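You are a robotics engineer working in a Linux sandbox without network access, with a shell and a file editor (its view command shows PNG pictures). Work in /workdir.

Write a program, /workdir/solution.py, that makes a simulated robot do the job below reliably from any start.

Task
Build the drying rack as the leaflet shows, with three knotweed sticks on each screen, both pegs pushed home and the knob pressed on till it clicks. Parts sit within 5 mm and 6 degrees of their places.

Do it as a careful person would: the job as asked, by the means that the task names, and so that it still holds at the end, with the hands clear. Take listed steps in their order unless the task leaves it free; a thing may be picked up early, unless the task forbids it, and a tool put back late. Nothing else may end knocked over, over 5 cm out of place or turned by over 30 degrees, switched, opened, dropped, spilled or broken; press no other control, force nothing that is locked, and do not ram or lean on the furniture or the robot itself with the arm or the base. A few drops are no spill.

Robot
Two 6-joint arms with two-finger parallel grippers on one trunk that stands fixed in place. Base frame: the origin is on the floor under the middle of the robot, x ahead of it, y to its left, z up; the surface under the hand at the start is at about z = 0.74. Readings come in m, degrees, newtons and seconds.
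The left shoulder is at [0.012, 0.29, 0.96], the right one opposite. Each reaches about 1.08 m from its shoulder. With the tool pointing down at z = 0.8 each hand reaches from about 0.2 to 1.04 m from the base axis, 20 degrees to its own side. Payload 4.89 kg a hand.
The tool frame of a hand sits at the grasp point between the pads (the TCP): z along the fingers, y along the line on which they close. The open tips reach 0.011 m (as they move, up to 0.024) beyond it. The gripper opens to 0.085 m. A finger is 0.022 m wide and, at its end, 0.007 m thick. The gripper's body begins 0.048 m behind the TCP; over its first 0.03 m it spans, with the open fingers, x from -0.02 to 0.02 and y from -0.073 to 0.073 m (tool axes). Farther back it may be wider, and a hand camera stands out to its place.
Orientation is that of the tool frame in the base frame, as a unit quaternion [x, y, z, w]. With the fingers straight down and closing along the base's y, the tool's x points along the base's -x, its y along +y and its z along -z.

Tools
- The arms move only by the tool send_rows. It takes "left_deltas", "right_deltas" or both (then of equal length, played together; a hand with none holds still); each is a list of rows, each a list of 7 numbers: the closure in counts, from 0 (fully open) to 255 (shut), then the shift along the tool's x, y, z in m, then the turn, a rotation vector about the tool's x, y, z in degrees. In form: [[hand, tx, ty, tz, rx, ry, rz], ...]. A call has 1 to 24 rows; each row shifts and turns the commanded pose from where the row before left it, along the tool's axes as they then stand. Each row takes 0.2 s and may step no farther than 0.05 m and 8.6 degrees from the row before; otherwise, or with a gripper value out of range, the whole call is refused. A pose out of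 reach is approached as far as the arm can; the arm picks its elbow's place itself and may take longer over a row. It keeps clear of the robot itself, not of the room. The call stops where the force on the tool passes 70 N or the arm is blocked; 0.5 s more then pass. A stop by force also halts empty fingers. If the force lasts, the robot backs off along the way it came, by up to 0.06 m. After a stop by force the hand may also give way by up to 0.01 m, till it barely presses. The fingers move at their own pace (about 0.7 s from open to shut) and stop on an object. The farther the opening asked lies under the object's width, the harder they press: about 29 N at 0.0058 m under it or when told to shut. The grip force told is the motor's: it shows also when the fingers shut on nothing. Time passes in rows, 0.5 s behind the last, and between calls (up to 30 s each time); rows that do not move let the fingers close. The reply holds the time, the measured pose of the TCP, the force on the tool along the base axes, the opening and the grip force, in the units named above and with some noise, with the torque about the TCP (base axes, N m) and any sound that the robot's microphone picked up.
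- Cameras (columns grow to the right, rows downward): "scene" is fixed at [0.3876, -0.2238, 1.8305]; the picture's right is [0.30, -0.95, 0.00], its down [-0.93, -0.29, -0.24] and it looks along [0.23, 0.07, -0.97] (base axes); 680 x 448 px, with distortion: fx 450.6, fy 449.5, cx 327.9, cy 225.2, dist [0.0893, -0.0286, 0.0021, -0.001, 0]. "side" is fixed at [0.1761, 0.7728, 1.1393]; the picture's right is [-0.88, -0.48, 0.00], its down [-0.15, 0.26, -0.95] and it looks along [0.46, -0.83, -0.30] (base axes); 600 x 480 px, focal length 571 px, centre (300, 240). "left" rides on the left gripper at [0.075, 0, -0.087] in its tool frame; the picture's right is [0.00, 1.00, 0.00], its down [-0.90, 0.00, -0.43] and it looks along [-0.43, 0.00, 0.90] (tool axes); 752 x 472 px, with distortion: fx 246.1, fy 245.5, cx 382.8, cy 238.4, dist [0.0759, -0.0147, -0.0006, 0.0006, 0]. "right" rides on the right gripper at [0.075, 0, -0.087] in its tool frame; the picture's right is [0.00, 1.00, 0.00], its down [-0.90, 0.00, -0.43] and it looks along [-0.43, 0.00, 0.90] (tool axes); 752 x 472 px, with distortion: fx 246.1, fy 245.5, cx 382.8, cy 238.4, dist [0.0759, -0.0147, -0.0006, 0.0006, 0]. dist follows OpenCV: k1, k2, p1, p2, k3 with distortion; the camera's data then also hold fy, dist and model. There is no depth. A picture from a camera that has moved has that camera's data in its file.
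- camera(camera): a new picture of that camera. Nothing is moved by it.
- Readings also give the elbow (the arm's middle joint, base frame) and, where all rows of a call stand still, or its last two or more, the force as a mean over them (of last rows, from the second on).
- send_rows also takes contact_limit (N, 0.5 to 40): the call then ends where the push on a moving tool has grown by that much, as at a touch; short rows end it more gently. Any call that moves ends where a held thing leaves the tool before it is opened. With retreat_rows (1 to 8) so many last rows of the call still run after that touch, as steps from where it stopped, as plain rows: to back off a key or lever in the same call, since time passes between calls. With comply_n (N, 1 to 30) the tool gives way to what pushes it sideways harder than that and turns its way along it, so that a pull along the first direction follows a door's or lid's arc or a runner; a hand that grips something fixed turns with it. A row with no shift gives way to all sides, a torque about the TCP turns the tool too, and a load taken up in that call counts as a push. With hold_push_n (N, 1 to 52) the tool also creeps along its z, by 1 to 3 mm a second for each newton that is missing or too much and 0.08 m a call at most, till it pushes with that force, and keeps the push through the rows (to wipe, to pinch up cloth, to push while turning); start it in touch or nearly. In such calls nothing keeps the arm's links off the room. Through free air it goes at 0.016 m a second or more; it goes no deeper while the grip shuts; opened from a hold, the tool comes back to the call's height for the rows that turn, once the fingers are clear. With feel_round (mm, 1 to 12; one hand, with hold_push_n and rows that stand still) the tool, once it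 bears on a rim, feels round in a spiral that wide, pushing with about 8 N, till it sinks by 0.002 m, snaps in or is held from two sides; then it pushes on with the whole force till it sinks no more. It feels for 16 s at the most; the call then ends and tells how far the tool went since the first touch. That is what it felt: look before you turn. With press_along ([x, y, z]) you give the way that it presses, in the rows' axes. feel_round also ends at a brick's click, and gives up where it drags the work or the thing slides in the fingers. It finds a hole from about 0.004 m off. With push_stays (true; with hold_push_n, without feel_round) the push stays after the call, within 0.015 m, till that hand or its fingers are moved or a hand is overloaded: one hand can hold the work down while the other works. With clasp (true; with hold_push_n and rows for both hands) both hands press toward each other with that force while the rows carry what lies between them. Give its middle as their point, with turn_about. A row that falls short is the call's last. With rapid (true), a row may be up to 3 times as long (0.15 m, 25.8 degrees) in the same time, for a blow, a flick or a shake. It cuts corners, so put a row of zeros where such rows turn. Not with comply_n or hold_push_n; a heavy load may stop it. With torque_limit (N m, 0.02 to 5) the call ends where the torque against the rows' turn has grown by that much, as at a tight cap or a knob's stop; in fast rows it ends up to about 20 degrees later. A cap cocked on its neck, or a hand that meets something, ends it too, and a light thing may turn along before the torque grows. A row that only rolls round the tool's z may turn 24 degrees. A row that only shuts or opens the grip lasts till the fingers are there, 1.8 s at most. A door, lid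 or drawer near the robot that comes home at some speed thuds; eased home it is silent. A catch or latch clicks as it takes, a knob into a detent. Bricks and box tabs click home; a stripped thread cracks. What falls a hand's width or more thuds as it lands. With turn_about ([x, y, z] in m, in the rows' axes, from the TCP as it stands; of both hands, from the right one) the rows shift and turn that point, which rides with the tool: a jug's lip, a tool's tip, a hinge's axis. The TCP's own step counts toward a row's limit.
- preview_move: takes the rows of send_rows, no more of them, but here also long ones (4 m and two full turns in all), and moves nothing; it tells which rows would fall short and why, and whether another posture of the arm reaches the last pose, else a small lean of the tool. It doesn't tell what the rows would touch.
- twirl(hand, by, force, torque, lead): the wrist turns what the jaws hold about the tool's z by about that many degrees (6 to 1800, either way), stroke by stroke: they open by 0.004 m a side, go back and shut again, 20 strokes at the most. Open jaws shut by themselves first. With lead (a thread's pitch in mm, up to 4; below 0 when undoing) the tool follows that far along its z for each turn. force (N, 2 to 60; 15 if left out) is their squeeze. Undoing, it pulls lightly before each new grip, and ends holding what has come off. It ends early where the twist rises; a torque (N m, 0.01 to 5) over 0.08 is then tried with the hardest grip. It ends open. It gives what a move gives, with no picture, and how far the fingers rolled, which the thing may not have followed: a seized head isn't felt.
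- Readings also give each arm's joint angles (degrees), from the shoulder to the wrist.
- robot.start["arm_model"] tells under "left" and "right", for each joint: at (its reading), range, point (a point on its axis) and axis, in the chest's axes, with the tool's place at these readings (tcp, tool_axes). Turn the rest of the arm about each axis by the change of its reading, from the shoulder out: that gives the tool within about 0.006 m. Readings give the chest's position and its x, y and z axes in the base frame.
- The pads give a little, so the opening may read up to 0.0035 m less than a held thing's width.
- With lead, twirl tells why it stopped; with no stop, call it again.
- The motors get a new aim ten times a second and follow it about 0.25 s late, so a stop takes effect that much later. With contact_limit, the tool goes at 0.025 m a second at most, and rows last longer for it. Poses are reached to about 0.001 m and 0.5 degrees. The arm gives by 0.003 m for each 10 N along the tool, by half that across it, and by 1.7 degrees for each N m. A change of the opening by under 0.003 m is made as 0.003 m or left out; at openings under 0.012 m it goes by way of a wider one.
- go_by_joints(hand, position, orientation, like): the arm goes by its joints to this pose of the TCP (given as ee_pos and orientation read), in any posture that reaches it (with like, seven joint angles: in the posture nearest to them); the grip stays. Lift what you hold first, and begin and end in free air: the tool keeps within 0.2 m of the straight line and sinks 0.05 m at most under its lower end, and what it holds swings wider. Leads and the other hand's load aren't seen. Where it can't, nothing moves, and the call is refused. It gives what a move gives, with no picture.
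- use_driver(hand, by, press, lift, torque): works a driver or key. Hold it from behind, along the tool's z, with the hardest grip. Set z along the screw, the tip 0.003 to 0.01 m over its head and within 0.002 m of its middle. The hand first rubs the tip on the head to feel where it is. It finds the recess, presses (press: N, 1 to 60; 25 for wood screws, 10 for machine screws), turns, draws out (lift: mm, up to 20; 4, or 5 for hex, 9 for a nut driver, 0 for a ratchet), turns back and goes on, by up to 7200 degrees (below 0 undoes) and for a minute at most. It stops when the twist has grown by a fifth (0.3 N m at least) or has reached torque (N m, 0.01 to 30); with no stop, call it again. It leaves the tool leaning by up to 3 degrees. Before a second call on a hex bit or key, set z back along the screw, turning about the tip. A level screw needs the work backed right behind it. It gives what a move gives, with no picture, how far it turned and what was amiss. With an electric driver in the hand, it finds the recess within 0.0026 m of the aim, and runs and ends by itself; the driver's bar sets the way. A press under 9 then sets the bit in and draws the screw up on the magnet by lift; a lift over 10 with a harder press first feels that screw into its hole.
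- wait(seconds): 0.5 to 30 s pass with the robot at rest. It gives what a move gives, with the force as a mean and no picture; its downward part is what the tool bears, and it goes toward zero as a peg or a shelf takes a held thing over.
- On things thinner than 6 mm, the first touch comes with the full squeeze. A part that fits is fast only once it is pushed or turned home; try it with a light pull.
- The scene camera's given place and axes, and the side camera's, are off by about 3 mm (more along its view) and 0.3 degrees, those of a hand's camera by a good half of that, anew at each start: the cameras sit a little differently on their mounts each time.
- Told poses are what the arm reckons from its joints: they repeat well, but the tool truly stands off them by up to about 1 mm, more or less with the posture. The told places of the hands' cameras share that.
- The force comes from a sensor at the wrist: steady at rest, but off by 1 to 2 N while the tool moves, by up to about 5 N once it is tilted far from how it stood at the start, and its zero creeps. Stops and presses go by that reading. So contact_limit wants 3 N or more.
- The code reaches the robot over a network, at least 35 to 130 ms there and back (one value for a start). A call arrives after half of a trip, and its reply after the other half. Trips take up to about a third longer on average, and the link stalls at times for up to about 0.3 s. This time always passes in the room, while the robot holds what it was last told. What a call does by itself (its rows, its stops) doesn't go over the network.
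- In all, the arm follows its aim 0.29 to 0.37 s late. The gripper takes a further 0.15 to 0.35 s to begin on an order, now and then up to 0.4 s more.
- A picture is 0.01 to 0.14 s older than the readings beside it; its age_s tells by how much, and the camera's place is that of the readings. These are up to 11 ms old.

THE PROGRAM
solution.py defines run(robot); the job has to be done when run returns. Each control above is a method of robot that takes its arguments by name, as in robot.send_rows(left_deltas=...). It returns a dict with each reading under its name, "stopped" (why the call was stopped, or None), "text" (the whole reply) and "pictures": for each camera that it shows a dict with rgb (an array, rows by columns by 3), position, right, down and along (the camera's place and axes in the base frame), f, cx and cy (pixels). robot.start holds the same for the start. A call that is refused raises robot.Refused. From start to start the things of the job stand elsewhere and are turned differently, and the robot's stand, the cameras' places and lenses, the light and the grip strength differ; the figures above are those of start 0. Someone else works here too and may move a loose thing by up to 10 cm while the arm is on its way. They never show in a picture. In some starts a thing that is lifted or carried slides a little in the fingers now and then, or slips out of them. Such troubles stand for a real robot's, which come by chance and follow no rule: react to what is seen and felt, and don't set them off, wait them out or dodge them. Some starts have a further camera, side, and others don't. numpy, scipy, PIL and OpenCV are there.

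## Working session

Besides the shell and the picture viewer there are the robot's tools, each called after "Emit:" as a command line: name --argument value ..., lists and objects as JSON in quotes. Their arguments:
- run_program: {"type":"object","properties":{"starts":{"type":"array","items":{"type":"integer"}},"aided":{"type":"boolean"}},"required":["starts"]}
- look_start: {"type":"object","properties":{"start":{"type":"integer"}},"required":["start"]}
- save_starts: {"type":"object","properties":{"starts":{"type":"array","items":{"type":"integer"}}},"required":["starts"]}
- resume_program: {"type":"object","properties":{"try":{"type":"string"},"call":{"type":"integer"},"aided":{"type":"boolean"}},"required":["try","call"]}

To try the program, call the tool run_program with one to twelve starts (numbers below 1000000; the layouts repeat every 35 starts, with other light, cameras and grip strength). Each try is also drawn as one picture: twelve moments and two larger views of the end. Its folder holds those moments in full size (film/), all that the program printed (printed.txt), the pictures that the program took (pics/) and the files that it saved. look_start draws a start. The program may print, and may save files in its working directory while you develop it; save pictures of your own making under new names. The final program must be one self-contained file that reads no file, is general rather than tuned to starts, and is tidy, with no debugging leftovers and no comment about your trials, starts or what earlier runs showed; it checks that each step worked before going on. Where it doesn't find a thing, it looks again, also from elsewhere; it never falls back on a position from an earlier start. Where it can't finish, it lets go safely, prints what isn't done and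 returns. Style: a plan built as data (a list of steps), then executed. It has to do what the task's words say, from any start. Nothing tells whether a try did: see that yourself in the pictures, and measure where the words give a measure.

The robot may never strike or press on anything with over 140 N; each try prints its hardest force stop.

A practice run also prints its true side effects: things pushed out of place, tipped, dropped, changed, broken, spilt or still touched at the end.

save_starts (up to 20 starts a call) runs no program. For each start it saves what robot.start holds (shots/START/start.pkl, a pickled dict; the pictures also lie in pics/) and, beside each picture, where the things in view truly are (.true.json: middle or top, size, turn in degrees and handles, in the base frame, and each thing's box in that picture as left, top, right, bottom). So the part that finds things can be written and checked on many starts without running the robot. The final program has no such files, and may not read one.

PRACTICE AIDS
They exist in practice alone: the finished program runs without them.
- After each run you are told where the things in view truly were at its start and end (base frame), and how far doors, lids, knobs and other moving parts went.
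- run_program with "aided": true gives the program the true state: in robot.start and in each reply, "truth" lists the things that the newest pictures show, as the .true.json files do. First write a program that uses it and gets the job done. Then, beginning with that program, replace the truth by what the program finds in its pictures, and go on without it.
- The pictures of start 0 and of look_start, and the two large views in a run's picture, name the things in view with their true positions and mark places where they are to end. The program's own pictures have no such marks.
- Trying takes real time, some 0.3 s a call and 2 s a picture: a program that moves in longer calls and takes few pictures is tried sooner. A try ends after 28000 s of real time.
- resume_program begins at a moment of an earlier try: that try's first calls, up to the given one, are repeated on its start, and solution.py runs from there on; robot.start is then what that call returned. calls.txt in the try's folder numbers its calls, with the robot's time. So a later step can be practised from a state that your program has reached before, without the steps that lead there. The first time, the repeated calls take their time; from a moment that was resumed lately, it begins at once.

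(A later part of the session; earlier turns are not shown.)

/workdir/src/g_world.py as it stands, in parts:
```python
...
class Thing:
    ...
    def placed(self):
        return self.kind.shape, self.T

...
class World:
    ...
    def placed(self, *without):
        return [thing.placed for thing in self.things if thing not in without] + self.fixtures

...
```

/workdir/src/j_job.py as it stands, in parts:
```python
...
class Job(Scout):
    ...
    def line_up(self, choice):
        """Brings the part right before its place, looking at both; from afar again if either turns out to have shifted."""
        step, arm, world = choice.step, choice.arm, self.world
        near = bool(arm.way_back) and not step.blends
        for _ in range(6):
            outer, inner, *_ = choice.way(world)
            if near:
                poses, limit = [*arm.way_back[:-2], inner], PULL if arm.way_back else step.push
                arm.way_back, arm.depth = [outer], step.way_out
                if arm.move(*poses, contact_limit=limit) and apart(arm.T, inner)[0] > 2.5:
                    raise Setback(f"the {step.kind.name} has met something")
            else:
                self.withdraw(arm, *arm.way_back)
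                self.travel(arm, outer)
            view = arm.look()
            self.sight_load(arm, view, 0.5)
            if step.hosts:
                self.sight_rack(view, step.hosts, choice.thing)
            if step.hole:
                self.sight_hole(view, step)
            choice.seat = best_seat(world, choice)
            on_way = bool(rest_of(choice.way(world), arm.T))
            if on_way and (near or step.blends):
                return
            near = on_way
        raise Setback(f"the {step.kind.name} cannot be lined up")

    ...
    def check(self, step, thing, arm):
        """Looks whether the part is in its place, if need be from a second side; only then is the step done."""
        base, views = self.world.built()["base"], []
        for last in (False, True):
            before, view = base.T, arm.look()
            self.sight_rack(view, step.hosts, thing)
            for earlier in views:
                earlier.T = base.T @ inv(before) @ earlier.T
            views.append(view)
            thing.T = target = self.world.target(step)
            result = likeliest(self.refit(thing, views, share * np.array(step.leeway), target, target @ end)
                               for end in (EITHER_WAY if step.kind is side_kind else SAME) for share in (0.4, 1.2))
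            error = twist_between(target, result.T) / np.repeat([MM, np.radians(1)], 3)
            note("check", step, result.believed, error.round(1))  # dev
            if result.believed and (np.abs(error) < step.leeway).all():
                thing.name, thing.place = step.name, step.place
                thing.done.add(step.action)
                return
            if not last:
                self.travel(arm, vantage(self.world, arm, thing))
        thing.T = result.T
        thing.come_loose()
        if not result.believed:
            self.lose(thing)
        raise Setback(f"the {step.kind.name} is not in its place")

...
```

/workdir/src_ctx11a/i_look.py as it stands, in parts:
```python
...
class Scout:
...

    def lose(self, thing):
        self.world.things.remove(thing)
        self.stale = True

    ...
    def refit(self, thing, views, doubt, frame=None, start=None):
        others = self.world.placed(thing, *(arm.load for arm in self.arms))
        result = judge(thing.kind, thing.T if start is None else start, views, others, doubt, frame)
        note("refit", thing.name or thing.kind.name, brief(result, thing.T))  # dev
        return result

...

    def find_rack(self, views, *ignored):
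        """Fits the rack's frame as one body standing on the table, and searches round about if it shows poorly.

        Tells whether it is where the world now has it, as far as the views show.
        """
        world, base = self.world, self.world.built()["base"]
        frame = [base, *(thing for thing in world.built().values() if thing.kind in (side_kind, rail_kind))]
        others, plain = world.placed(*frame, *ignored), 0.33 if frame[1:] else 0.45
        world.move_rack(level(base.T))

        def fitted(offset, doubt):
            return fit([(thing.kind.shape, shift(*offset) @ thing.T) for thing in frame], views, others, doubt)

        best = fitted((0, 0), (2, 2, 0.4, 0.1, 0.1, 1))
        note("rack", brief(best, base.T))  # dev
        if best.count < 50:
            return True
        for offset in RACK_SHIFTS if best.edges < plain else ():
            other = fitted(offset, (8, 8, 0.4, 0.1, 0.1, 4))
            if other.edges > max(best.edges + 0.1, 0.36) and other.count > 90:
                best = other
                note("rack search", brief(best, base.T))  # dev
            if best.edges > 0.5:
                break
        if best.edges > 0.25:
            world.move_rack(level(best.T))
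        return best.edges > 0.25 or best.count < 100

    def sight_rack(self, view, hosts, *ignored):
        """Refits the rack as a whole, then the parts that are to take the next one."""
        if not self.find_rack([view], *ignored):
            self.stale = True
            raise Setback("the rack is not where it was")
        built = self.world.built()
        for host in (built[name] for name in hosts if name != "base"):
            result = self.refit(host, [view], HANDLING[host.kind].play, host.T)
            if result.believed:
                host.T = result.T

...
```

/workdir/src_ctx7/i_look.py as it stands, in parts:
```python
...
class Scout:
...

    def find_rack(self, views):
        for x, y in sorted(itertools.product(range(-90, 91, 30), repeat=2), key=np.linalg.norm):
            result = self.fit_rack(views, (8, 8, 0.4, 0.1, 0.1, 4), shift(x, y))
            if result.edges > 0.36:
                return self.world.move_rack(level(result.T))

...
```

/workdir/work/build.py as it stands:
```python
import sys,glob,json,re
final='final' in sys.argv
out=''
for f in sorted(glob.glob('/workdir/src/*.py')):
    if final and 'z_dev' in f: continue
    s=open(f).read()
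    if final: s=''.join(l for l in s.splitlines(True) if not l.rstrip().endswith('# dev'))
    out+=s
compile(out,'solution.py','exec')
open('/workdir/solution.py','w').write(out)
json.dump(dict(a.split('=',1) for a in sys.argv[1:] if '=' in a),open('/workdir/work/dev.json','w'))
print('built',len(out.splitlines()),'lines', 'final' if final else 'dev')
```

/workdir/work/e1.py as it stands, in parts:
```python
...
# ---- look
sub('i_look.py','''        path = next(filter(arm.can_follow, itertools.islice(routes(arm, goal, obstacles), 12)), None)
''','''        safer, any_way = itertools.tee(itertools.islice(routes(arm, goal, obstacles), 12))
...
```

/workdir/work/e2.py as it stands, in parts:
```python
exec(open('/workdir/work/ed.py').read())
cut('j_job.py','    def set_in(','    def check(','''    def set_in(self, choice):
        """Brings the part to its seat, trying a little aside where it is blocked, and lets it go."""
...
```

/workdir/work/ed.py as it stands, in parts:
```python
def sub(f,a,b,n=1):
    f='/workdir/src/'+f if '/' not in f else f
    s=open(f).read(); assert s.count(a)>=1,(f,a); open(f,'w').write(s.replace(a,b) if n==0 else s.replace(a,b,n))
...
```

```bash
cd /workdir; cat > /tmp/e3.py <<'E'
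exec(open('/workdir/work/ed.py').read())
sub('i_look.py','def find_rack(self, views, *ignored):','def find_rack(self, views):')
sub('i_look.py','others, plain = world.placed(*frame, *ignored), 0.33','others, plain = world.placed(*frame, *self.loads()), 0.33')
sub('i_look.py','def sight_rack(self, view, hosts, *ignored):','def sight_rack(self, view, hosts):')
sub('i_look.py','self.find_rack([view], *ignored)','self.find_rack([view])')
sub('i_look.py','''        others = self.world.placed(thing, *(arm.load for arm in self.arms))
''','''        others = self.world.placed(thing, *self.loads())
''')
sub('i_look.py','''    def lose(self, thing):''','''    def loads(self):
        return [arm.load for arm in self.arms if arm.load]

    def lose(self, thing):''')
sub('j_job.py','self.sight_rack(view, step.hosts, choice.thing)','self.sight_rack(view, step.hosts)')
sub('j_job.py','self.sight_rack(view, step.hosts, thing)','self.sight_rack(view, step.hosts)')
E
python /tmp/e3.py; grep -n "sight_rack\|find_rack" src/*.py work/*.py | cut -c1-150; cat /tmp/a.txt /tmp/b.txt | cut -c1-220
```

```text
src/i_look.py:92:        if world.built() and not self.find_rack(finder.clearest(*world.built()["base"].placed)) and len(world.built()) == 1:
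src/i_look.py:181:    def find_rack(self, views):
src/i_look.py:209:    def sight_rack(self, view, hosts):
src/i_look.py:211:        if not self.find_rack([view]):
src/j_job.py:220:                self.sight_rack(view, step.hosts)
src/j_job.py:271:            self.sight_rack(view, step.hosts)
src/j_job.py:300:        self.sight_rack(arm.look(), step.hosts)
work/c1.py:15:        job.sight_rack(v,step.hosts,thing); target=job.world.target(step); thing.T=target
work/e1.py:161:        if world.built() and not self.find_rack(finder.clearest(*world.built()["base"].placed)) and len(world.built()) == 1:
work/e1.py:198:cut('i_look.py','    def fit_rack(','        for host in (built','''    def find_rack(self, views, *ignored):
work/e1.py:226:    def sight_rack(self, view, hosts, *ignored):
work/e1.py:228:        if not self.find_rack([view], *ignored):
work/e2.py:43:                self.sight_rack(view, step.hosts, choice.thing)
work/t_turn.py:17:            job.sight_rack(v,step.hosts,th); T=job.world.target(step); th.T=T
work/x3.py:16:        t=time.process_time(); ok=job.find_rack([v],held); T0=b['base'].T.copy(); s=f"{len(b)}:{int(ok)} {time.process_time()-t:.1f}s"
work/x3.py:21:            ok=job.find_rack([v],held); e=apart(T0,b['base'].T)[0]
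0 | r0 r0 r0 r0 r0~ r0 r0 r0 r0 r0 r0 r0~ r0~ l0 r0 l0 r1 l15 39s
1 | r0 r0 r0 r0 r0~ r0 r0 r0 r0 r0 l1 r0 r0 [unseen back stick o] r0 l4 r20 r3 32s
2 | r0 [unseen second side] r0 r0 r0~ r0 l0 l0 l0 r0 r0 r0 r0~ [unseen back stick o] r0 l0 l0 r15~ 33s
3 | r0 r0 r0 r0 r0~ r0 r0 l0 l0 l0 l0 l0 l0 l0 r0 r0~ l3~ l0 47s
18 | r0 r0 r0 r0 r0~ r0 r0 r0 r0~ r0 r0 r0 r0 r2 r0 r0 l0 l0 33s
19 | r0 r0 l0 r0 r0~ r0 l0 r0 r0 r0 l0 r0~ r0~ r0 r0 l0 r0 l18~ 35s
20 | r0 r0 r0 r0 r0~ r0 r0 r0 r0 r0 r0 r0~ r0 r0~ r0 l0 r0 <relay knob 4s[733.8, 245.4, 749.0] r[-0.18, -0.18, -179.54] l7 > l3 40s
21 | r0 r0 r0 r0 r0~ r0 l0 r0 r0 r0 r0 r0 r0~ r0 r0 r2~ l0 l4 43s
```

```bash
cd /workdir; cat src/e_arm.py src/d_find.py
```

```text
# ---------------------------------------------------------------------------
# An arm: kinematics, moves, grip and camera
# ---------------------------------------------------------------------------

WRIST_RANGE = (14, 166)


class Setback(Exception):
    """An attempt went wrong in a way that a new attempt may put right."""


class Chain:
    """The joints of one arm, from the robot's own model of it. Angles here are in radians."""

    def __init__(self, start, name, tool):
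        model = start["arm_model"][name]
        chest = pose(start["chest position"], np.array(start["chest axes"]).T)
        self.used = [k for k, axis in enumerate(model["axis"]) if np.any(axis)]
        self.points = apply(chest, np.array(model["point"])[self.used])
        self.axes = unit(np.array(model["axis"])[self.used] @ chest[:3, :3].T)
        self.home = np.radians(model["at"])[self.used]
        self.limits = np.array(model["range"])[self.used]
        self.limits[4] = WRIST_RANGE
        self.tool = tool

    def forward(self, q):
        """The tool's pose, and a point and the direction of each joint's axis."""
        T, points, axes = np.eye(4), [], []
        for point, axis, angle in zip(self.points, self.axes, q - self.home):
            points.append(apply(T, point))
            axes.append(T[:3, :3] @ axis)
            R = cv2.Rodrigues(axis * angle)[0]
            T = T @ pose(point - R @ point, R)
        return T @ self.tool, np.array(points), np.array(axes)

    def solve(self, goal):
        """Joint angles for a tool pose in the arm's usual posture; None if there are none."""
        q = self.home.copy()
        swing = heading(goal[:3, 3] - self.points[0]) - heading(self.tool[:3, 3] - self.points[0])
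        q[0] += np.radians(swing) * self.axes[0, 2]
        T, _, axes = self.forward(q)
        q[-1] += rotvec(goal @ inv(T)) @ axes[-1]
        for _ in range(15):
            T, points, axes = self.forward(q)
            error = np.r_[goal[:3, 3] - T[:3, 3], rotvec(goal @ inv(T))]
            if np.abs(error).max() < 1e-4:
                q[-1] = (q[-1] + np.pi) % (2 * np.pi) - np.pi
                return q if self.slack(q) > 1.5 else None
            J = np.vstack([np.cross(axes, T[:3, 3] - points).T, axes.T])
            step = np.linalg.solve(J.T @ J + 1e-5 * np.eye(6), J.T @ error)
            q += step * min(1, 0.5 / np.abs(step).max())
        return None

    def slack(self, q):
        """The degrees that are left to the nearest end of a joint's range."""
        return ((self.limits - np.degrees(q)[:, None]) * [-1, 1]).min()

    def bones(self, q):
        """Centres of balls, 0.05 m in radius, that cover the forearm and the wrist."""
        T, points, axes = self.forward(q)
        wrist = points[-1] - 0.1 * T[:3, 2]
        corners = [points[2], points[3], points[4], wrist, (wrist + points[-1]) / 2]
        return np.vstack([np.linspace(a, b, int(np.linalg.norm(b - a) / 0.03) + 2) for a, b in zip(corners, corners[1:])])


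EFFORT = np.array([0.04, 0.02, 0.02, 0.01, 0.01, 0.03])
HOVER = 50


class Arm:
    """One arm with its hand.

    aim:      the pose that it is taken to be told; the readings scatter about it and keep it true
    load:     the thing that it holds, at the pose `in_hand` and with the opening `held_at`
    way_back: the poses by which a load leaves its work; an empty hand backs off by `depth` millimetres
    """

    def __init__(self, robot, name):
        self.robot, self.name = robot, name
        self.reply = robot.start
        self.chain = Chain(robot.start, name, self.T)
        self.aim = self.T
        self.asked = FULL_OPENING
        self.mount = None
        self.load, self.in_hand, self.held_at = None, np.eye(4), 0.0
        self.way_back, self.depth = [], 0
        self.clicks = 0

    def reading(self, what):
        return np.array(self.reply[f"{self.name}_{what}"], float)

    @property
    def T(self):
        return pose(self.reading("ee_pos"), Rotation.from_quat(self.reading("orientation")).as_matrix())

    @property
    def joints(self):
        return np.radians(self.reading("joint angles"))[self.chain.used]

    @property
    def opening(self):
        return float(self.reading("grip_width")) / MM

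    @property
    def shapes(self):
        return hand_shapes(round(self.opening))

    def holds(self):
        return self.load is not None and self.opening > self.held_at - 3

    def effort(self, *postures):
        """Roughly the seconds that it takes to go through the postures."""
        return sum(np.degrees(np.abs(b - a)) @ EFFORT for a, b in zip((self.joints, *postures), postures))

    def rows(self, twists):
        closure = int(round(np.clip(255 * (1 - self.asked / FULL_OPENING), 0, 255)))
        return {f"{self.name}_deltas": [[closure, *map(float, t[:3]), *map(float, np.degrees(t[3:]))] for t in twists]}

    def can_follow(self, poses):
        """Asks the robot, which also knows its own body, whether the poses are within reach."""
        stops = [self.aim, *poses[::-1 - len(poses) // 24][::-1]]
        reply = self.robot.preview_move(**self.rows(map(twist_between, stops, stops[1:])))
        note("  preview", reply["text"][:300]) if "short" in reply["text"] or not DEV.setdefault("pv", 0) else None; DEV["pv"] = 1  # dev
        return "short by" not in reply["text"]

    def send(self, twists, **options):
        """Sends rows; tells why they were cut short, or None."""
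        goal = reduce(nudged, twists, self.aim)
        self.reply = self.robot.send_rows(**self.rows(twists), **options)
        log_move(self, twists, options, goal)  # dev
        distance, angle = apart(goal, self.T)
        self.aim = between(goal, self.T, 0.35 if distance < 1.5 and angle < 0.7 else 1)
        self.clicks += any(sound in self.reply["text"] for sound in ("click", "snap"))
        if self.load and not self.holds():
            raise Setback(f"the {self.load.kind.name} has slipped out of the fingers")
        return self.reply["stopped"] or ("out of reach" if "out of reach" in self.reply["text"] else None)

    def move(self, *poses, stride=40, **options):
        """Straight moves through the poses."""
        stops = swept(self.aim, *poses, stride=stride)[1:]
        for first in range(0, len(stops), 24):
            chunk = [self.aim, *stops[first:first + 24]]
            stopped = self.send(list(map(twist_between, chunk, chunk[1:])), **options)
            if stopped:
                return stopped
        return None

    def advance(self, goal):
        """Brings the empty fingers to a pose along their own direction, the last of the way gently."""
        self.depth = HOVER
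        self.move(goal @ shift(z=-25))
        self.move(goal, contact_limit=6)
        if apart(self.T, goal)[0] > 2:
            raise Setback("the fingers met something on their way")

    def grip(self, opening):
        if opening != self.asked:
            self.asked = opening
            self.send([np.zeros(6)])

    def look(self):
        """A new picture from this hand, placed by the tool's pose and the camera's true mount."""
        view = View(self.robot.camera(camera=self.name)["pictures"][self.name])
        log_view(self, view)  # dev
        view.T = self.T @ (CAMERA_MOUNT if self.mount is None else self.mount)
        view.blockers = [(shape, self.T) for shape in self.shapes]
        return view


# ---------------------------------------------------------------------------
# Finding things: colour maps seen from above propose poses, the edge fit tests them
# ---------------------------------------------------------------------------

CELL = 0.002
WORK_AREA = np.array([[0.20, -0.76], [1.10, 0.62]])


def around(point, reach):
    return point[:2] + [[-reach], [reach]]


def lying(shape, rotation=np.eye(4), on=(TABLE_Z + MAT_Z) / 2):
    """The pose in which a turned shape rests on a level, with its middle over the origin."""
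    points = apply(rotation, np.vstack(shape.corners))
    middle = (points.min(0) + points.max(0)) / 2
    return pose((-middle[0], -middle[1], on - points[:, 2].min())) @ rotation


@dataclass(frozen=True)
class Rest:
    """A way to lie. The template matches `poses[0]` over `turns`; all poses are then tried there.

    A `fixed` rest has but one height; in a `fallen` one a thing lies only after a mishap.
    """
    poses: tuple
    turns: tuple = tuple(range(0, 180, 6))
    doubt: tuple = (3, 3, 4, 3, 3, 4)
    slices: tuple = ()
    fixed: bool = False
    fallen: bool = False
    odds: float = 1.0

    def raised(self, rise):
        """The same on top of something, where it is less likely and may lie askew."""
        return replace(self, poses=tuple(shift(z=rise) @ T for T in self.poses), doubt=(4, 4, 6, 6, 6, 6), odds=0.7 * self.odds)


@dataclass(frozen=True, eq=False)
class Kind:
    """Things without a tint are pale and told apart by `bearing`: the way in which they lie from the base."""
    name: str
    shape: Shape
    tint: Tint | None
    rests: tuple
    count: int = 1
    bearing: float | None = None

    @property
    def cue(self):
        return saturation if self.tint else brightness


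def turned(T, count):
    return tuple(turn(Z, 360 * k / count) @ T for k in range(count))


DARK_WOOD = Tint(0.30, 0.20, (30, 140))
PALE_WOOD = Tint(0.16, 0.25, (100, 300))
SQUARE = tuple(range(-16, 17, 2))
QUARTER = tuple(range(0, 90, 5))
ALL_ROUND = tuple(range(0, 360, 12))
FLAT = (4, 4, 0.01, 0.01, 0.01, 2)

side_kind = Kind("side", SIDE, Tint(0.39, 0.42), (
    Rest(turned(pose((0, 0, MAT_Z + 0.026)), 2), doubt=(5, 5, 1, 0.7, 0.7, 4),
         slices=(0.785, 0.85, 0.91, 0.94), fixed=True),
    Rest(tuple(T for face in (-90, 90) for T in turned(lying(SIDE, turn(Y, face)), 2)), doubt=(6, 6, 4, 3, 3, 4), fallen=True)), 2)
base_kind = Kind("base", BASE, DARK_WOOD, (Rest((lying(BASE, on=TABLE_Z),), doubt=(3, 3, 1, 0.5, 0.5, 4), fixed=True),))
rail_kind = Kind("rail", RAIL, DARK_WOOD, (Rest((lying(RAIL),)), Rest((lying(RAIL, RAIL_OVER),), fallen=True, odds=0.9)))
screen_kind = Kind("screen", SCREEN, PALE_WOOD, (
    Rest(turned(lying(SCREEN) @ shift(y=-9), 4), QUARTER),
    Rest(turned(lying(SCREEN, turn(X, 185.5)) @ shift(y=-9), 4), QUARTER, fallen=True)), 3)
stick_kind = Kind("stick", STICK, Tint(-0.08, 0.49, slack=0.12), (Rest((lying(STICK),)),), 9)
knob_kind = Kind("knob", KNOB, Tint(0.9, 0.05, slack=0.2), (
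    Rest(turned(shift(x=-6) @ lying(KNOB, turn(Y, 96)), 8), (0,), (2.5, 2.5, 3, 2, 2, 12)),
    Rest((pose((0, 0, MAT_Z + 0.012)),), (0,), (3, 3, 1, 1, 1, 1), fixed=True),
    Rest((lying(KNOB, turn(Y, 180)),), (0,), (3, 3, 4, 1, 1, 1), odds=0.8)))
holder_kind = Kind("knob holder", KNOB_HOLDER, PALE_WOOD, (
    Rest((lying(KNOB_HOLDER, on=MAT_Z),), tuple(range(0, 90, 10)), (2, 2, 0.5, 0.5, 0.5, 6), fixed=True),))
peg_kind = Kind("peg", PEG, Tint(0.15, 0.45, (70, 300)), (
    Rest((lying(PEG),), ALL_ROUND, (2, 2, 4, 4, 4, 8)),
    Rest(tuple(lying(PEG, turn(X, roll)) for roll in (90, -90, 180)), ALL_ROUND, (2, 2, 4, 4, 4, 8), odds=0.8)), 2)
leaflet_kind = Kind("leaflet", LEAFLET, None, (Rest((pose((0, 0, TABLE_Z)),), SQUARE, (3, 14, 1, 0.3, 1, 2)),), bearing=0)
mat_kinds = [Kind("mat", shape, None, (Rest((lying(shape, on=TABLE_Z),), SQUARE, FLAT),), bearing=bearing)
             for shape, bearing in zip(MATS, (100, -100))]


def footprint(points_by_piece, size):
    mask = np.zeros((2 * size + 1,) * 2, np.uint8)
    for points in points_by_piece:
        cells = np.round(16 * (points[:, 1::-1] / CELL + size)).astype(np.int32)
        cv2.fillConvexPoly(mask, cv2.convexHull(cells), 255, cv2.LINE_8, 4)
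    return mask > 0


def grown(mask, cells):
    disc = cv2.getStructuringElement(cv2.MORPH_ELLIPSE, (2 * cells + 1,) * 2)
    return cv2.dilate(mask.astype(np.uint8), disc) > 0


def templates(kind, rest, heading_degrees):
    """(height, kernel) pairs that weigh a thing's inside against a band around it."""
    pieces = [apply(turn(Z, heading_degrees) @ rest.poses[0], p) for p in kind.shape.corners]
    every = np.vstack(pieces)
    low, high = every[:, 2].min(), every[:, 2].max()
    size = int(np.abs(every[:, :2]).max() / CELL) + 10
    whole = footprint(pieces, size)
    if rest.slices:
        cuts = [(z, footprint([p for p in pieces if p[:, 2].min() <= z <= p[:, 2].max()], size)) for z in rest.slices]
        bands = [(z, cut, grown(whole, 4) & ~cut) for z, cut in cuts]
    elif kind.tint:
        blur = int(0.3 * (high - low) / CELL)
        bands = [(0.3 * low + 0.7 * high, whole, grown(whole, blur + 4) & ~grown(whole, blur))]
    else:
        grounded = grown(footprint([every[every[:, 2] < MAT_Z + MM]], size), 6)
        bands = [(MAT_Z - 0.004, whole & grown(~whole, 3) & grounded, grown(whole, 3) & ~whole & grounded)]
    return [(z, (inside / inside.sum() - 0.85 * outside / outside.sum()).astype(np.float32) / len(bands))
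            for z, inside, outside in bands]


class Finder:
    """Looks for things in a set of views, within an area; `tall` things hide what is behind them."""

    def __init__(self, views, tall=(), area=WORK_AREA):
        self.views, self.corner = views, area[0]
        self.nearness = {view: view.nearness(tall) for view in views}
        self.cells = np.stack(np.meshgrid(*(np.arange(*limits, CELL) for limits in area.T), indexing="ij"), -1)

    def sees(self, view, points):
        """The pixels of a grid of points, and which of them are in plain sight."""
        pixels, depths = view.project(points), (points - view.eye) @ view.T[:3, 2]
        return pixels, view.shows(pixels) & (view.sample(pixels, self.nearness[view]) * depths < 1)

    def layer(self, tint, z):
        """How well the views agree on the tint (or, without one, on pale borders) at height z."""
        points = np.dstack([self.cells, np.full(self.cells.shape[:2], z)])
        total, weights = 0, 0.02
        for view in self.views:
            pixels, seen = self.sees(view, points)
            weight = seen * unit(view.eye - points)[..., 2] ** 2
            colours = view.sample(pixels)
            if tint:
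                value = tint(colours)
            else:
                level = brightness(colours)
                value = np.tanh((level - cv2.GaussianBlur(level, (0, 0), 3)) / 0.03) * (saturation(colours) < 0.15)
            total, weights = total + weight * value, weights + weight
        return (total / weights).astype(np.float32)

    def taken(self, kind, known, z):
        """The cells at height z that belong to known things of much the same colour."""
        taken = np.zeros(self.cells.shape[:2], np.uint8)
        for shape, T in known if kind.tint else ():
            points = apply(T, np.vstack(shape.corners))
            alike = shape is kind.shape or not (shape.plain or {shape, kind.shape} & {STICK, KNOB})
            if alike and -0.03 < z - points[:, 2].min() and z - points[:, 2].max() < 0.005:
                cells = (points[:, :2] - self.corner) / CELL
                cv2.fillConvexPoly(taken, cv2.convexHull(cells[:, ::-1].round().astype(np.int32)), 1)
        return taken

    def proposals(self, kind, rest, known):
        """Poses about the origin at which the rest's template matches, best first."""
        layer = lru_cache(maxsize=None)(lambda z: self.layer(kind.tint, z) * (1 - self.taken(kind, known, z)))
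        scores = np.array([sum(cv2.filter2D(layer(round(z, 3)), -1, kernel, borderType=cv2.BORDER_CONSTANT)
                               for z, kernel in templates(kind, rest, angle)) for angle in rest.turns])
        best, angles = scores.max(0), scores.argmax(0)
        for T in (T for shape, T in known if shape is BASE and kind.bearing is not None):
            best *= unit(self.cells - T[:2, 3]) @ turn(Z, kind.bearing)[:2, 0] > 0.6
        for _ in range(kind.count + 5):
            cell = np.unravel_index(best.argmax(), best.shape)
            if best[cell] < 0.12:
                return
            T = pose((*self.cells[cell], 0)) @ turn(Z, rest.turns[angles[cell]])
            yield best[cell], T, rest
            best[np.abs(self.cells - self.cells[cell]).max(-1) < 0.012] = 0
            best[kind.shape.box_distance(apply(inv(T @ rest.poses[0]), np.dstack(
                [self.cells, np.full(best.shape, apply(rest.poses[0], kind.shape.middle)[2])]))) < 0] = 0

    def find(self, kind, rests, known, count, refuted=()):
        """Up to `count` well-supported fits that clash neither with `known` nor with each other.

        It takes more to be believed at the `refuted` places, where a close look has shown no such thing,
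        and in front of a known thing of the same kind, which shows the same colour.
        """
        proposals = sorted((p for rest in rests for p in self.proposals(kind, rest, known)), key=lambda p: -p[0])
        shape, found = kind.shape, []
        alike = [(other, T) for other, T in known if other is shape]
        tested = []  # dev
        for score, T, rest in proposals:
            if len(found) >= count and score < 0.75 * min(s for s, _ in found):
                break
            views = self.clearest(shape, T @ rest.poses[0])
            best = likeliest(judge(kind, T @ lie, views, known, rest.doubt) for lie in rest.poses)
            backed = np.mean([np.isfinite(view.reach(apply(best.T, shape.sketch), alike)) for view in views])
            refusals = sum(np.linalg.norm(apply(best.T, shape.middle) - place) < shape.radius / 2 for place in refuted)
            best.colour *= rest.odds * (1 - backed ** 2) * 0.6 ** refusals
            tested.append((round(float(score), 2), round(best.edges, 2), round(best.colour, 2), best.T[:3, 3].round(3)))  # dev
            if best.believed:
                found.append((score, settled(kind, best, views, known) if kind.tint else best))
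        self.tested = tested  # dev
        return distinct(shape, [best for _, best in found], known)[:count]

    def clearest(self, shape, T):
        """The three views that show most of a placed shape, and from nearest."""
        points = apply(T, shape.sketch)
        scores = [self.sees(view, points[None])[1].mean() / np.linalg.norm(points.mean(0) - view.eye) for view in self.views]
        return [self.views[k] for k in np.argsort(scores)[::-1][:3]]


def judge(kind, start, views, others, doubt, frame=None):
    """Fits a thing's edges, and measures how well its colour stands out there."""
    result = fit([(kind.shape, start)], views, others, doubt, frame, kind.cue)
    own, around = (np.vstack(c) for c in zip(*(view.patches(kind.shape, result.T, others) for view in views)))
    if len(own) and kind.tint:
        result.colour = float(kind.tint(own).mean() - kind.tint(around).sum() / (len(around) + 1))
    elif len(own):
        result.colour = float(np.mean(saturation(own) < 0.15))
    return result


def likeliest(fits):
    """The fit with most evidence; one that comes later must be clearly better."""
    return reduce(lambda best, other: other if other.evidence > best.evidence + 0.06 * abs(best.evidence) else best, fits)


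def plausible(shape, T, others):
    """Whether a thing neither lies inside another nor floats."""
    apart_from_all = all(other.plain or gap(shape, T, other, U) > -3 * MM for other, U in others)
    return apart_from_all and any(gap(shape, T, other, U) < 0.015 for other, U in others)


def distinct(shape, fits, known):
    """Those of the fits that can be true together, best first."""
    kept = []
    for best in sorted(fits, key=lambda result: -result.merit):
        if shape.plain or plausible(shape, best.T, [*known, *((shape, other.T) for other in kept)]):
            kept.append(best)
    return kept


def settled(kind, free, views, others):
    """The same thing at rest on what lies under it, unless the freely fitted pose suits the pictures clearly better."""
    shape = kind.shape
    rest, lie = max(((rest, lie) for rest in kind.rests for lie in rest.poses), key=lambda pair: pair[1][2, :3] @ free.T[2, :3])
    upright = Rotation.align_vectors([Z], [free.T[:3, :3] @ lie[2, :3]])[0].as_matrix() @ free.T[:3, :3]
    middle = apply(free.T, shape.middle)
    sight = middle - views[0].eye

    def as_seen(T):
        """The pose with the turn and the height of T that lies on the line of sight."""
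        moved = middle + sight * (apply(T, shape.middle)[2] - middle[2]) / min(sight[2], -0.02)
        return pose(moved - T[:3, :3] @ shape.middle, T[:3, :3])

    flat = pose(apply(lie, shape.middle) - upright @ shape.middle, upright)
    guesses = [shift(z=-4.5) @ flat, shift(z=4.5) @ flat] + [free.T] * bool(apart(flat, free.T)[1] > 6)
    starts, results = [], []
    for T in [flat] if rest.fixed else guesses:
        for _ in () if rest.fixed else range(2):
            T = resting(shape, as_seen(T), others, apart(flat, T)[1] < 0.5)
        if all(max(apart(T, earlier)) > 0.7 for earlier in starts):
            starts.append(T)
            results.append(fit([(shape, as_seen(T))], views, others, (1.5, 1.5, 0.3, 0.3, 0.3, 1.5), cue=kind.cue))
    best = max(results, key=lambda result: result.edges)
    sunk = any(gap(shape, free.T, other, T) < -2 * MM for other, T in others if other is TABLE or other in MATS)
    return Fit(best.T, best.edges, best.count, free.colour) if sunk or best.edges > free.edges - 0.05 else free
```

```bash
cd /workdir; for f in runs/0{26,27,28,30,32,33}*/log.txt; do awk '/STEP/{s=$0; sub(/.*STEP /,"",s); sub(/ cpu.*/,"",s)} /TEXT/{t=$0; sub(/.*TEXT /,"",t); gsub(/[0-9.]+/,"N",t); if (t ~ /heard/) print s " :: " substr(t,1,70)}' $f; done | sort | uniq -c | sort -rn | head -20; cat src/a_geo.py src/b_shapes.py
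```

```text
     53 press on the knob :: heard: snap
      2 fit the rail :: heard: thud
      1 fit the second peg :: heard: thud
      1 fit the first peg :: heard: thud
import copy
import itertools
from collections import Counter
from contextlib import suppress
from dataclasses import dataclass, field, replace
from functools import cached_property, lru_cache, partial, reduce

import cv2
import numpy as np
from numpy.linalg import inv
from scipy.optimize import linprog
from scipy.spatial import ConvexHull
from scipy.spatial.transform import Rotation

MM = 0.001
X, Y, Z = np.eye(3)


# ---------------------------------------------------------------------------
# Poses: 4 x 4 matrices in metres; angles are given in degrees
# ---------------------------------------------------------------------------

def pose(position=(0, 0, 0), rotation=np.eye(3)):
    T = np.eye(4)
    T[:3, :3], T[:3, 3] = rotation, position
    return T


def shift(x=0.0, y=0.0, z=0.0):
    """A pure translation, given in millimetres."""
    return pose(np.array([x, y, z]) * MM)


def turn(axis, degrees):
    return pose(rotation=cv2.Rodrigues(np.asarray(axis, float) * np.radians(degrees))[0])


def apply(T, points):
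    return points @ T[:3, :3].T + T[:3, 3]


def unit(v):
    return v / np.maximum(np.linalg.norm(v, axis=-1, keepdims=True), 1e-12)


def rotvec(R):
    return Rotation.from_matrix(R[:3, :3]).as_rotvec()


def heading(v):
    return float(np.degrees(np.arctan2(v[1], v[0])))


def nudged(T, twist):
    """T after a shift and a turn (radians) along its own axes."""
    return T @ pose(twist[:3], cv2.Rodrigues(np.asarray(twist[3:], float))[0])


def twist_between(A, B):
    D = inv(A) @ B
    return np.r_[D[:3, 3], rotvec(D)]


def apart(A, B):
    """Distance in millimetres and angle in degrees between two poses."""
    twist = twist_between(A, B)
    return np.linalg.norm(twist[:3]) / MM, np.degrees(np.linalg.norm(twist[3:]))


def between(A, B, share):
    return nudged(A, share * twist_between(A, B))


def swept(*poses, stride):
    """The poses, with so many in between that no step is over `stride` millimetres or 7.5 degrees."""
    result = [poses[0]]
    for a, b in zip(poses, poses[1:]):
        distance, angle = apart(a, b)
        count = int(max(distance / stride, angle / 7.5)) + 1
        result += [between(a, b, (k + 1) / count) for k in range(count)]
    return result


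# ---------------------------------------------------------------------------
# Shapes: unions of convex pieces, with points sampled along their edges
# ---------------------------------------------------------------------------

def span(value):
    return (-value, value) if np.isscalar(value) else value


def box(x, y, z):
    """Corners of a box; each extent is a (low, high) pair or a half width."""
    return np.array(list(itertools.product(span(x), span(y), span(z))), float)


def loft(*boxes):
    return np.vstack([box(*b) for b in boxes])


def lathe(*rings, sides=24):
    """Points of a convex body of revolution about z, from (radius, z) rings."""
    a = np.linspace(0, 2 * np.pi, sides, endpoint=False)
    return np.vstack([np.c_[r * np.cos(a), r * np.sin(a), np.full(sides, z)] for r, z in rings])


def mirrored(pieces, axis):
    return list(pieces) + [p * (1 - 2 * axis) for p in pieces]


class Shape:
    """Built from point clouds in millimetres, one for each convex piece. A plain one is mere ground in pictures."""

    def __init__(self, pieces, spacing=3.0, plain=False):
        self.plain = plain
        self.corners = [np.asarray(p, float) * MM for p in pieces]
        planes, samples, volumes = [], [], []
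        for index, points in enumerate(self.corners):
            hull = ConvexHull(points)
            planes.append(np.unique(hull.equations.round(7), axis=0))
            volumes.append(hull.volume)
            samples += [(index, *s) for s in self._edge_samples(hull, spacing * MM)]
        most = max(map(len, planes))
        self.planes = np.array([np.vstack([p] + [p[:1]] * (most - len(p))) for p in planes])
        owner, point, tangent, first, second = (np.array(c) for c in zip(*samples))
        self.skeleton = np.vstack([point, [p.mean(0) for p in self.corners]])
        self.sketch = self.skeleton[::1 + len(self.skeleton) // 40]
        exposed = np.ones(len(point), bool)
        for probe in (first - second, second - first, first + second):
            depth = self.distances(point + 0.1 * MM * unit(probe))
            depth[np.arange(len(point)), owner] = 1.0
            exposed &= depth.min(1) > 1e-6
        self.points, self.tangents = point[exposed], tangent[exposed]
        self.faces = np.stack([first[exposed], second[exposed]], 1)
        self.creased = (first * second).sum(1)[exposed] < np.cos(np.radians(50))
        every = np.vstack(self.corners)
        self.low, self.high = every.min(0), every.max(0)
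        self.middle = (self.low + self.high) / 2
        self.centroid = np.average([p.mean(0) for p in self.corners], axis=0, weights=volumes)
        self.radius = np.linalg.norm(every - self.middle, axis=1).max()

    @staticmethod
    def _edge_samples(hull, spacing):
        normals = hull.equations[:, :3]
        for facet, neighbours in enumerate(hull.neighbors):
            for corner, other in enumerate(neighbours):
                if other > facet and normals[facet] @ normals[other] < 0.9999:
                    a, b = hull.points[np.delete(hull.simplices[facet], corner)]
                    count = int(np.linalg.norm(b - a) / spacing + 0.87) or 1
                    for share in (np.arange(count) + 0.5) / count:
                        yield a + share * (b - a), unit(b - a), normals[facet], normals[other]

    def distances(self, points):
        """For each point and piece a lower bound of the distance; negative inside."""
        flat = self.planes.reshape(-1, 4)
        return (points @ flat[:, :3].T + flat[:, 3]).reshape(len(points), *self.planes.shape[:2]).max(2)

    def box_distance(self, points):
        return np.maximum(self.low - points, points - self.high).max(-1)

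    def cast(self, eye, rays):
        """How many ray lengths from the eye each ray first meets the shape; inf if never. Each may have its own eye."""
        reach = np.full(len(rays), np.inf)
        near = np.linalg.norm(np.cross(unit(rays), self.middle - eye), axis=1) <= self.radius
        if near.any():
            flat, layout = self.planes.reshape(-1, 4), (-1, *self.planes.shape[:2])
            slope = (rays[near] @ flat[:, :3].T).reshape(layout)
            slope[np.abs(slope) < 1e-12] = 1e-12
            t = -((eye[near] if eye.ndim > 1 else eye) @ flat[:, :3].T + flat[:, 3]).reshape(layout) / slope
            enter = np.where(slope < 0, t, 0.0).max(2)
            leave = np.where(slope > 0, t, np.inf).min(2)
            reach[near] = np.where((0 < enter) & (enter < leave), enter, np.inf).min(1)
        return reach


def first_hits(eye, rays, placed):
    """How many ray lengths from the eye each ray first meets one of the (shape, pose) pairs."""
    return np.min([np.full(len(rays), np.inf), *(shape.cast(apply(inv(T), eye), rays @ T[:3, :3]) for shape, T in placed)], 0)


def gap(shape, T, other, U, enough=0.02):
    """A lower bound of the distance between two placed shapes, capped at `enough`."""
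    least = enough
    if np.linalg.norm(apply(T, shape.middle) - apply(U, other.middle)) < shape.radius + other.radius + enough:
        for a, b, into in ((shape, other, inv(U) @ T), (other, shape, inv(T) @ U)):
            points = apply(into, a.skeleton)
            points = points[b.box_distance(points) < least]
            if len(points):
                least = min(least, b.distances(points).min())
    return least


def resting(shape, T, others, level=True):
    """The pose after a shape has sunk and tipped onto what lies under it; what it barely overlaps does not count.

    If it is `level` already, it tips only on uneven ground.
    """
    points, centroid = apply(T, shape.skeleton[::1 + len(shape.skeleton) // 400]), apply(T, shape.centroid)
    down, head_start = np.broadcast_to(-Z, points.shape), 0.012
    drops = np.max([first_hits(points + head_start * Z + 2 * MM * aside, down, others) for aside in (X, -X, Y, -Y)], 0)
    drops = np.minimum(drops - head_start, 0.3)
    steepest = 0 if level and np.ptp(points[:, 2] - drops) < MM else 0.4
    levers = (points - centroid)[:, :2]
    rise, *slopes = linprog([1, *[MM] * 4], -np.c_[np.ones(len(points)), levers, -levers], drops,
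                            bounds=[(None, None), *[(0, steepest)] * 4]).x
    along_x, along_y = np.subtract(slopes[:2], slopes[2:])
    return pose(centroid + rise * Z) @ turn((along_y, -along_x, 0), np.degrees(1)) @ pose(-centroid) @ T


# ---------------------------------------------------------------------------
# The parts and the hand, in millimetres
# ---------------------------------------------------------------------------

TABLE_Z = 0.740
MAT_Z = 0.749
SLOT_X = 66.4
SIDE_HEIGHT = 141.5
RUNNER_TOPS = (15.1, 57.3, 99.5)
NOTCH_PITCH = 34.0


def plate(length, width, z, holes):
    """A plate with square-cornered holes along x, each (centre, half length, half width)."""
    pieces, x = [], -length
    for centre, half, across in holes:
        pieces += [box((x, centre - half), width, z), *mirrored([box((centre - half, centre + half), (across, width), z)], Y)]
        x = centre + half
    return pieces + [box((x, length), width, z)]


def side_pieces():
    """Origin between the lower shoulders, runners towards +x."""
    pieces = [box(5, 55, (0, SIDE_HEIGHT)), loft((5, 30, (-20.5, 0)), (3, 28, (-24.5, -24.5))),
              box(5, 12, (SIDE_HEIGHT, 153.1)), *mirrored([box(5, (4.7, 12), (153.1, 163))], Y),
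              loft((5, 12, (163, 168)), (2.6, 9.5, (172.5, 172.5)))]
    return pieces + [loft(((5, 13), 55, (z - 7, z - 2.4)), ((5, 13), 50.3, (z, z))) for z in RUNNER_TOPS]


def screen_pieces():
    """Origin under the middle notch, pull towards -y."""
    half = [loft(((52, 60), (-55.6, 46), (0, 12)), ((54, 58), (55, 55), (2, 10))),
            *(box((x - 4.9, x + 4.9), (-55.6, 47), (0.5, 4)) for x in (18, 36)),
            *mirrored([box((33.2, 38.8), y, (4, 11.8)) for y in ((8.9, 25.1), (42.9, 46.5))], Y)]
    return [box(69, (-61.1, -55.6), (0, 22)), box(7.5, (-78.7, -61.1), (3.4, 20.7)),
            box(4.9, (-55.6, 47), (0.5, 4)), box(52, (47, 53), (0, 9.2)), *mirrored(half, X)]


HALF_TURN = turn(Z, 180)
BASE = Shape(plate(95, 62, (-32, 0), [(-SLOT_X, 5.7, 30.7), (SLOT_X, 5.7, 30.7)]), 4)
SIDE = Shape(side_pieces())
SCREEN = Shape(screen_pieces())
STICK = Shape([lathe((radius, -end), (radius, end))[:, [2, 0, 1]] for radius, end in ((7.8, 48.8), (3.8, 49.1))])
RAIL = Shape(plate(100, 22, (0, 12), [(-SLOT_X, 5.8, 13), (0, 4.4, 4.4), (SLOT_X, 5.8, 13)]), 2)
RAIL_HOLE = Shape([box(4.4, 4.4, (-0.1, 0))], 0.8)
RAIL_OVER = shift(z=12) @ turn(X, 180)
PEG = Shape([box((-15.2, 0), 6.5, (-3.9, 13.6)), loft(((0, 20.3), 3.9, 3.9), ((26.2, 26.2), 2.5, 2.5))], 1.2)
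KNOB = Shape([lathe((2.9, -10.1), (4, -8.1), (4, 0)), lathe((10.9, 0), (10.9, 2), (8, 8.2)),
              lathe((8, 8.2), (13.8, 14), (13.8, 25), (11.7, 27.4))], 1.5)
KNOB_HOLDER = Shape(plate(15, 15, (0, 12), [(0, 4.6, 4.6)]), 2)
SIDE_HOLDER = Shape([p + (0, 0, -25) for p in plate(18, 43, (0, 24.5), [(0, 5.7, 30.7)])], 5)
LEAFLET = Shape([apply(turn(Y, 30), box((0, 2), 210, (0, 300)))], 8, plain=True)
TABLE = Shape([box(2000, 2000, (-100, 0))], 2000, plain=True)
CLEATS = Shape([box(6.5, 2.75, 3) + (31 * k - 0.8, y, 7.5) for k in np.arange(-4.5, 5) for y in (50.25, 110.75)], plain=True)
MATS = [Shape([box(150, half, 4.5)], 8, plain=True) for half in (153, 143.5)]

CAMERA_MOUNT = pose((0.075, 0, -0.087), np.array([[0, 1, 0], [-0.9031, 0, -0.4294], [-0.4294, 0, 0.9031]]).T)
FULL_OPENING = 85.2


def tip_depth(opening):
    """How far the fingertips reach beyond the TCP; the pads swing on a link."""
    return np.sqrt(57.5 ** 2 - (opening / 2 - 5.6) ** 2) - 33.0


def pad_pieces(opening):
    inner, tip = opening / 2, tip_depth(opening)
    return mirrored([loft((11, (inner, inner + 6.5), (tip - 37.5, tip - 1.5)), (9.5, (inner, inner + 6.5), (tip, tip)))], Y)


OPEN_PADS = Shape([p + (0.15, 0, 0.5) for p in pad_pieces(FULL_OPENING)], 1)


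@lru_cache(maxsize=None)
def hand_shapes(opening):
    """The fingertips and the rest of the hand, in the tool's frame."""
    inner, tip = opening / 2, tip_depth(opening)
    swing = 0.8 * (1 - opening / FULL_OPENING) - 0.12
    knuckle = (30.6 + 31.7 * np.cos(swing), -83.5 + 31.7 * np.sin(swing))
    pivot, heel = (inner + 7.5, tip - 44.5), (inner + 25.5, tip - 51)

    def joints(half_width, *centres):
        return np.vstack([lathe((6.5, -half_width), (6.5, half_width), sides=8)[:, [2, 0, 1]] + (0, *c) for c in centres])

    def prism(half_width, *corners):
        return np.array([(x, y, z) for x, z in corners for y in span(half_width)])

    backing = box(11, (inner + 6.5, inner + 12.5), (tip - 40, tip - 6))
    links = [np.vstack([joints(15, pivot), joints(20, (13.2, -77.5))]), joints(15, pivot, heel, knuckle, (30.6, -83.5))]
    body = [loft((14, 15, (-48, -48)), (14, 39, (-98, -80))), lathe((38, -97), (38, -145), sides=12),
            box((-54, -30), 16, (-118, -82))]
    camera = [prism(13, (62, -93), (87, -81), (97, -101), (72, -113)), prism(6, (36, -108), (36, -121), (70, -94), (74, -104))]
    return Shape([*pad_pieces(opening), *mirrored([backing], Y)], 3), Shape([*mirrored(links, Y), *body, *camera], 6)
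```

```bash
cd /workdir; while pgrep -f work/p1.py >/dev/null; do sleep 5; done; cat /tmp/p1_out.txt | grep -E "ROUTE|NO|relay|!" | cut -c1-260; wc -l /tmp/p1_out.txt
```

```text
4 | r0 r0 r0 r0 r0~ r0 r0 r0 r0 r0~ l0 l0~ r0 r8! r0~ l0 l22~ l15~ 37s
6 | r0 r0 r0 r0 r0~ r0 l0 r0 r0 r0 r0 r0 r0 r0 r0 l0 <relay peg 0s[774.8, 312.1, 749.0] r[0.01, 0.02, -0.03] l6 > l4 l3 32s
14 <relay stick 1s[675.9, 171.4, 749.0] r[0.14, 0.12, 0.78] r0 > | r1 r0 r0 r0 r0~ r0 l0 l0 l0 l0 l2 l0 l0 l0 r0 l0 l16 l0 36s
15 <relay stick 1s[349.4, -262.4, 740.0] r[-0.14, 0.08, 0.02] l2 > | r0 r0 r0 r0 r0~ r0 l0 r0 r0 r0 r0~ r0 r0~ r0 r0 l0 l0 r4 38s
17 <relay stick 0s[602.2, -148.6, 740.0] r[-0.13, 0.03, -1.32] r0 > | r0 r0 l0 l0 r0~ r0 l0 l0 r0 r0 l2 r0 r0 r0 r0 r0 r8 r0 30s
20 | r0 r0 r0 r0 r0~ r0 r0 r0 r0 r0 r0 r0~ r0 r0~ r0 l0 r0 <relay knob 4s[733.8, 245.4, 749.0] r[-0.18, -0.18, -179.54] l7 > l3 40s
25 <relay screen 0s[734.2, 80.4, 749.0] r[-0.0, 0.15, -0.03] l0 > | r0 r0 l0 l0 l0~ r0 l2 r0 r0 r0 l3 r0 r0 r2 r0 r2 l0 l4 32s
28 <relay screen 0s[634.1, 83.0, 749.0] r[0.13, 0.05, 179.16] l0 > | r0 r0 r0 r0 r0~ r0 l0 r0 r0 r0 r3 l0 l0 r0~ r0 r0 r0 r3 32s
31 <relay stick 0s[461.0, -173.3, 740.0] r[-0.1, -0.01, -4.0] r0 > | r0 r0 l0 l0 l0~ r0 l0 r0 r0 r0~ l0 r0 r0~ r0 r0 r0 r2~ r0 32s
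35 /tmp/p1_out.txt
```

```bash
cd /workdir; cp -r src src_ctx12a; python work/build.py; cat work/dev.json
```

```text
built 2494 lines dev
{}
```

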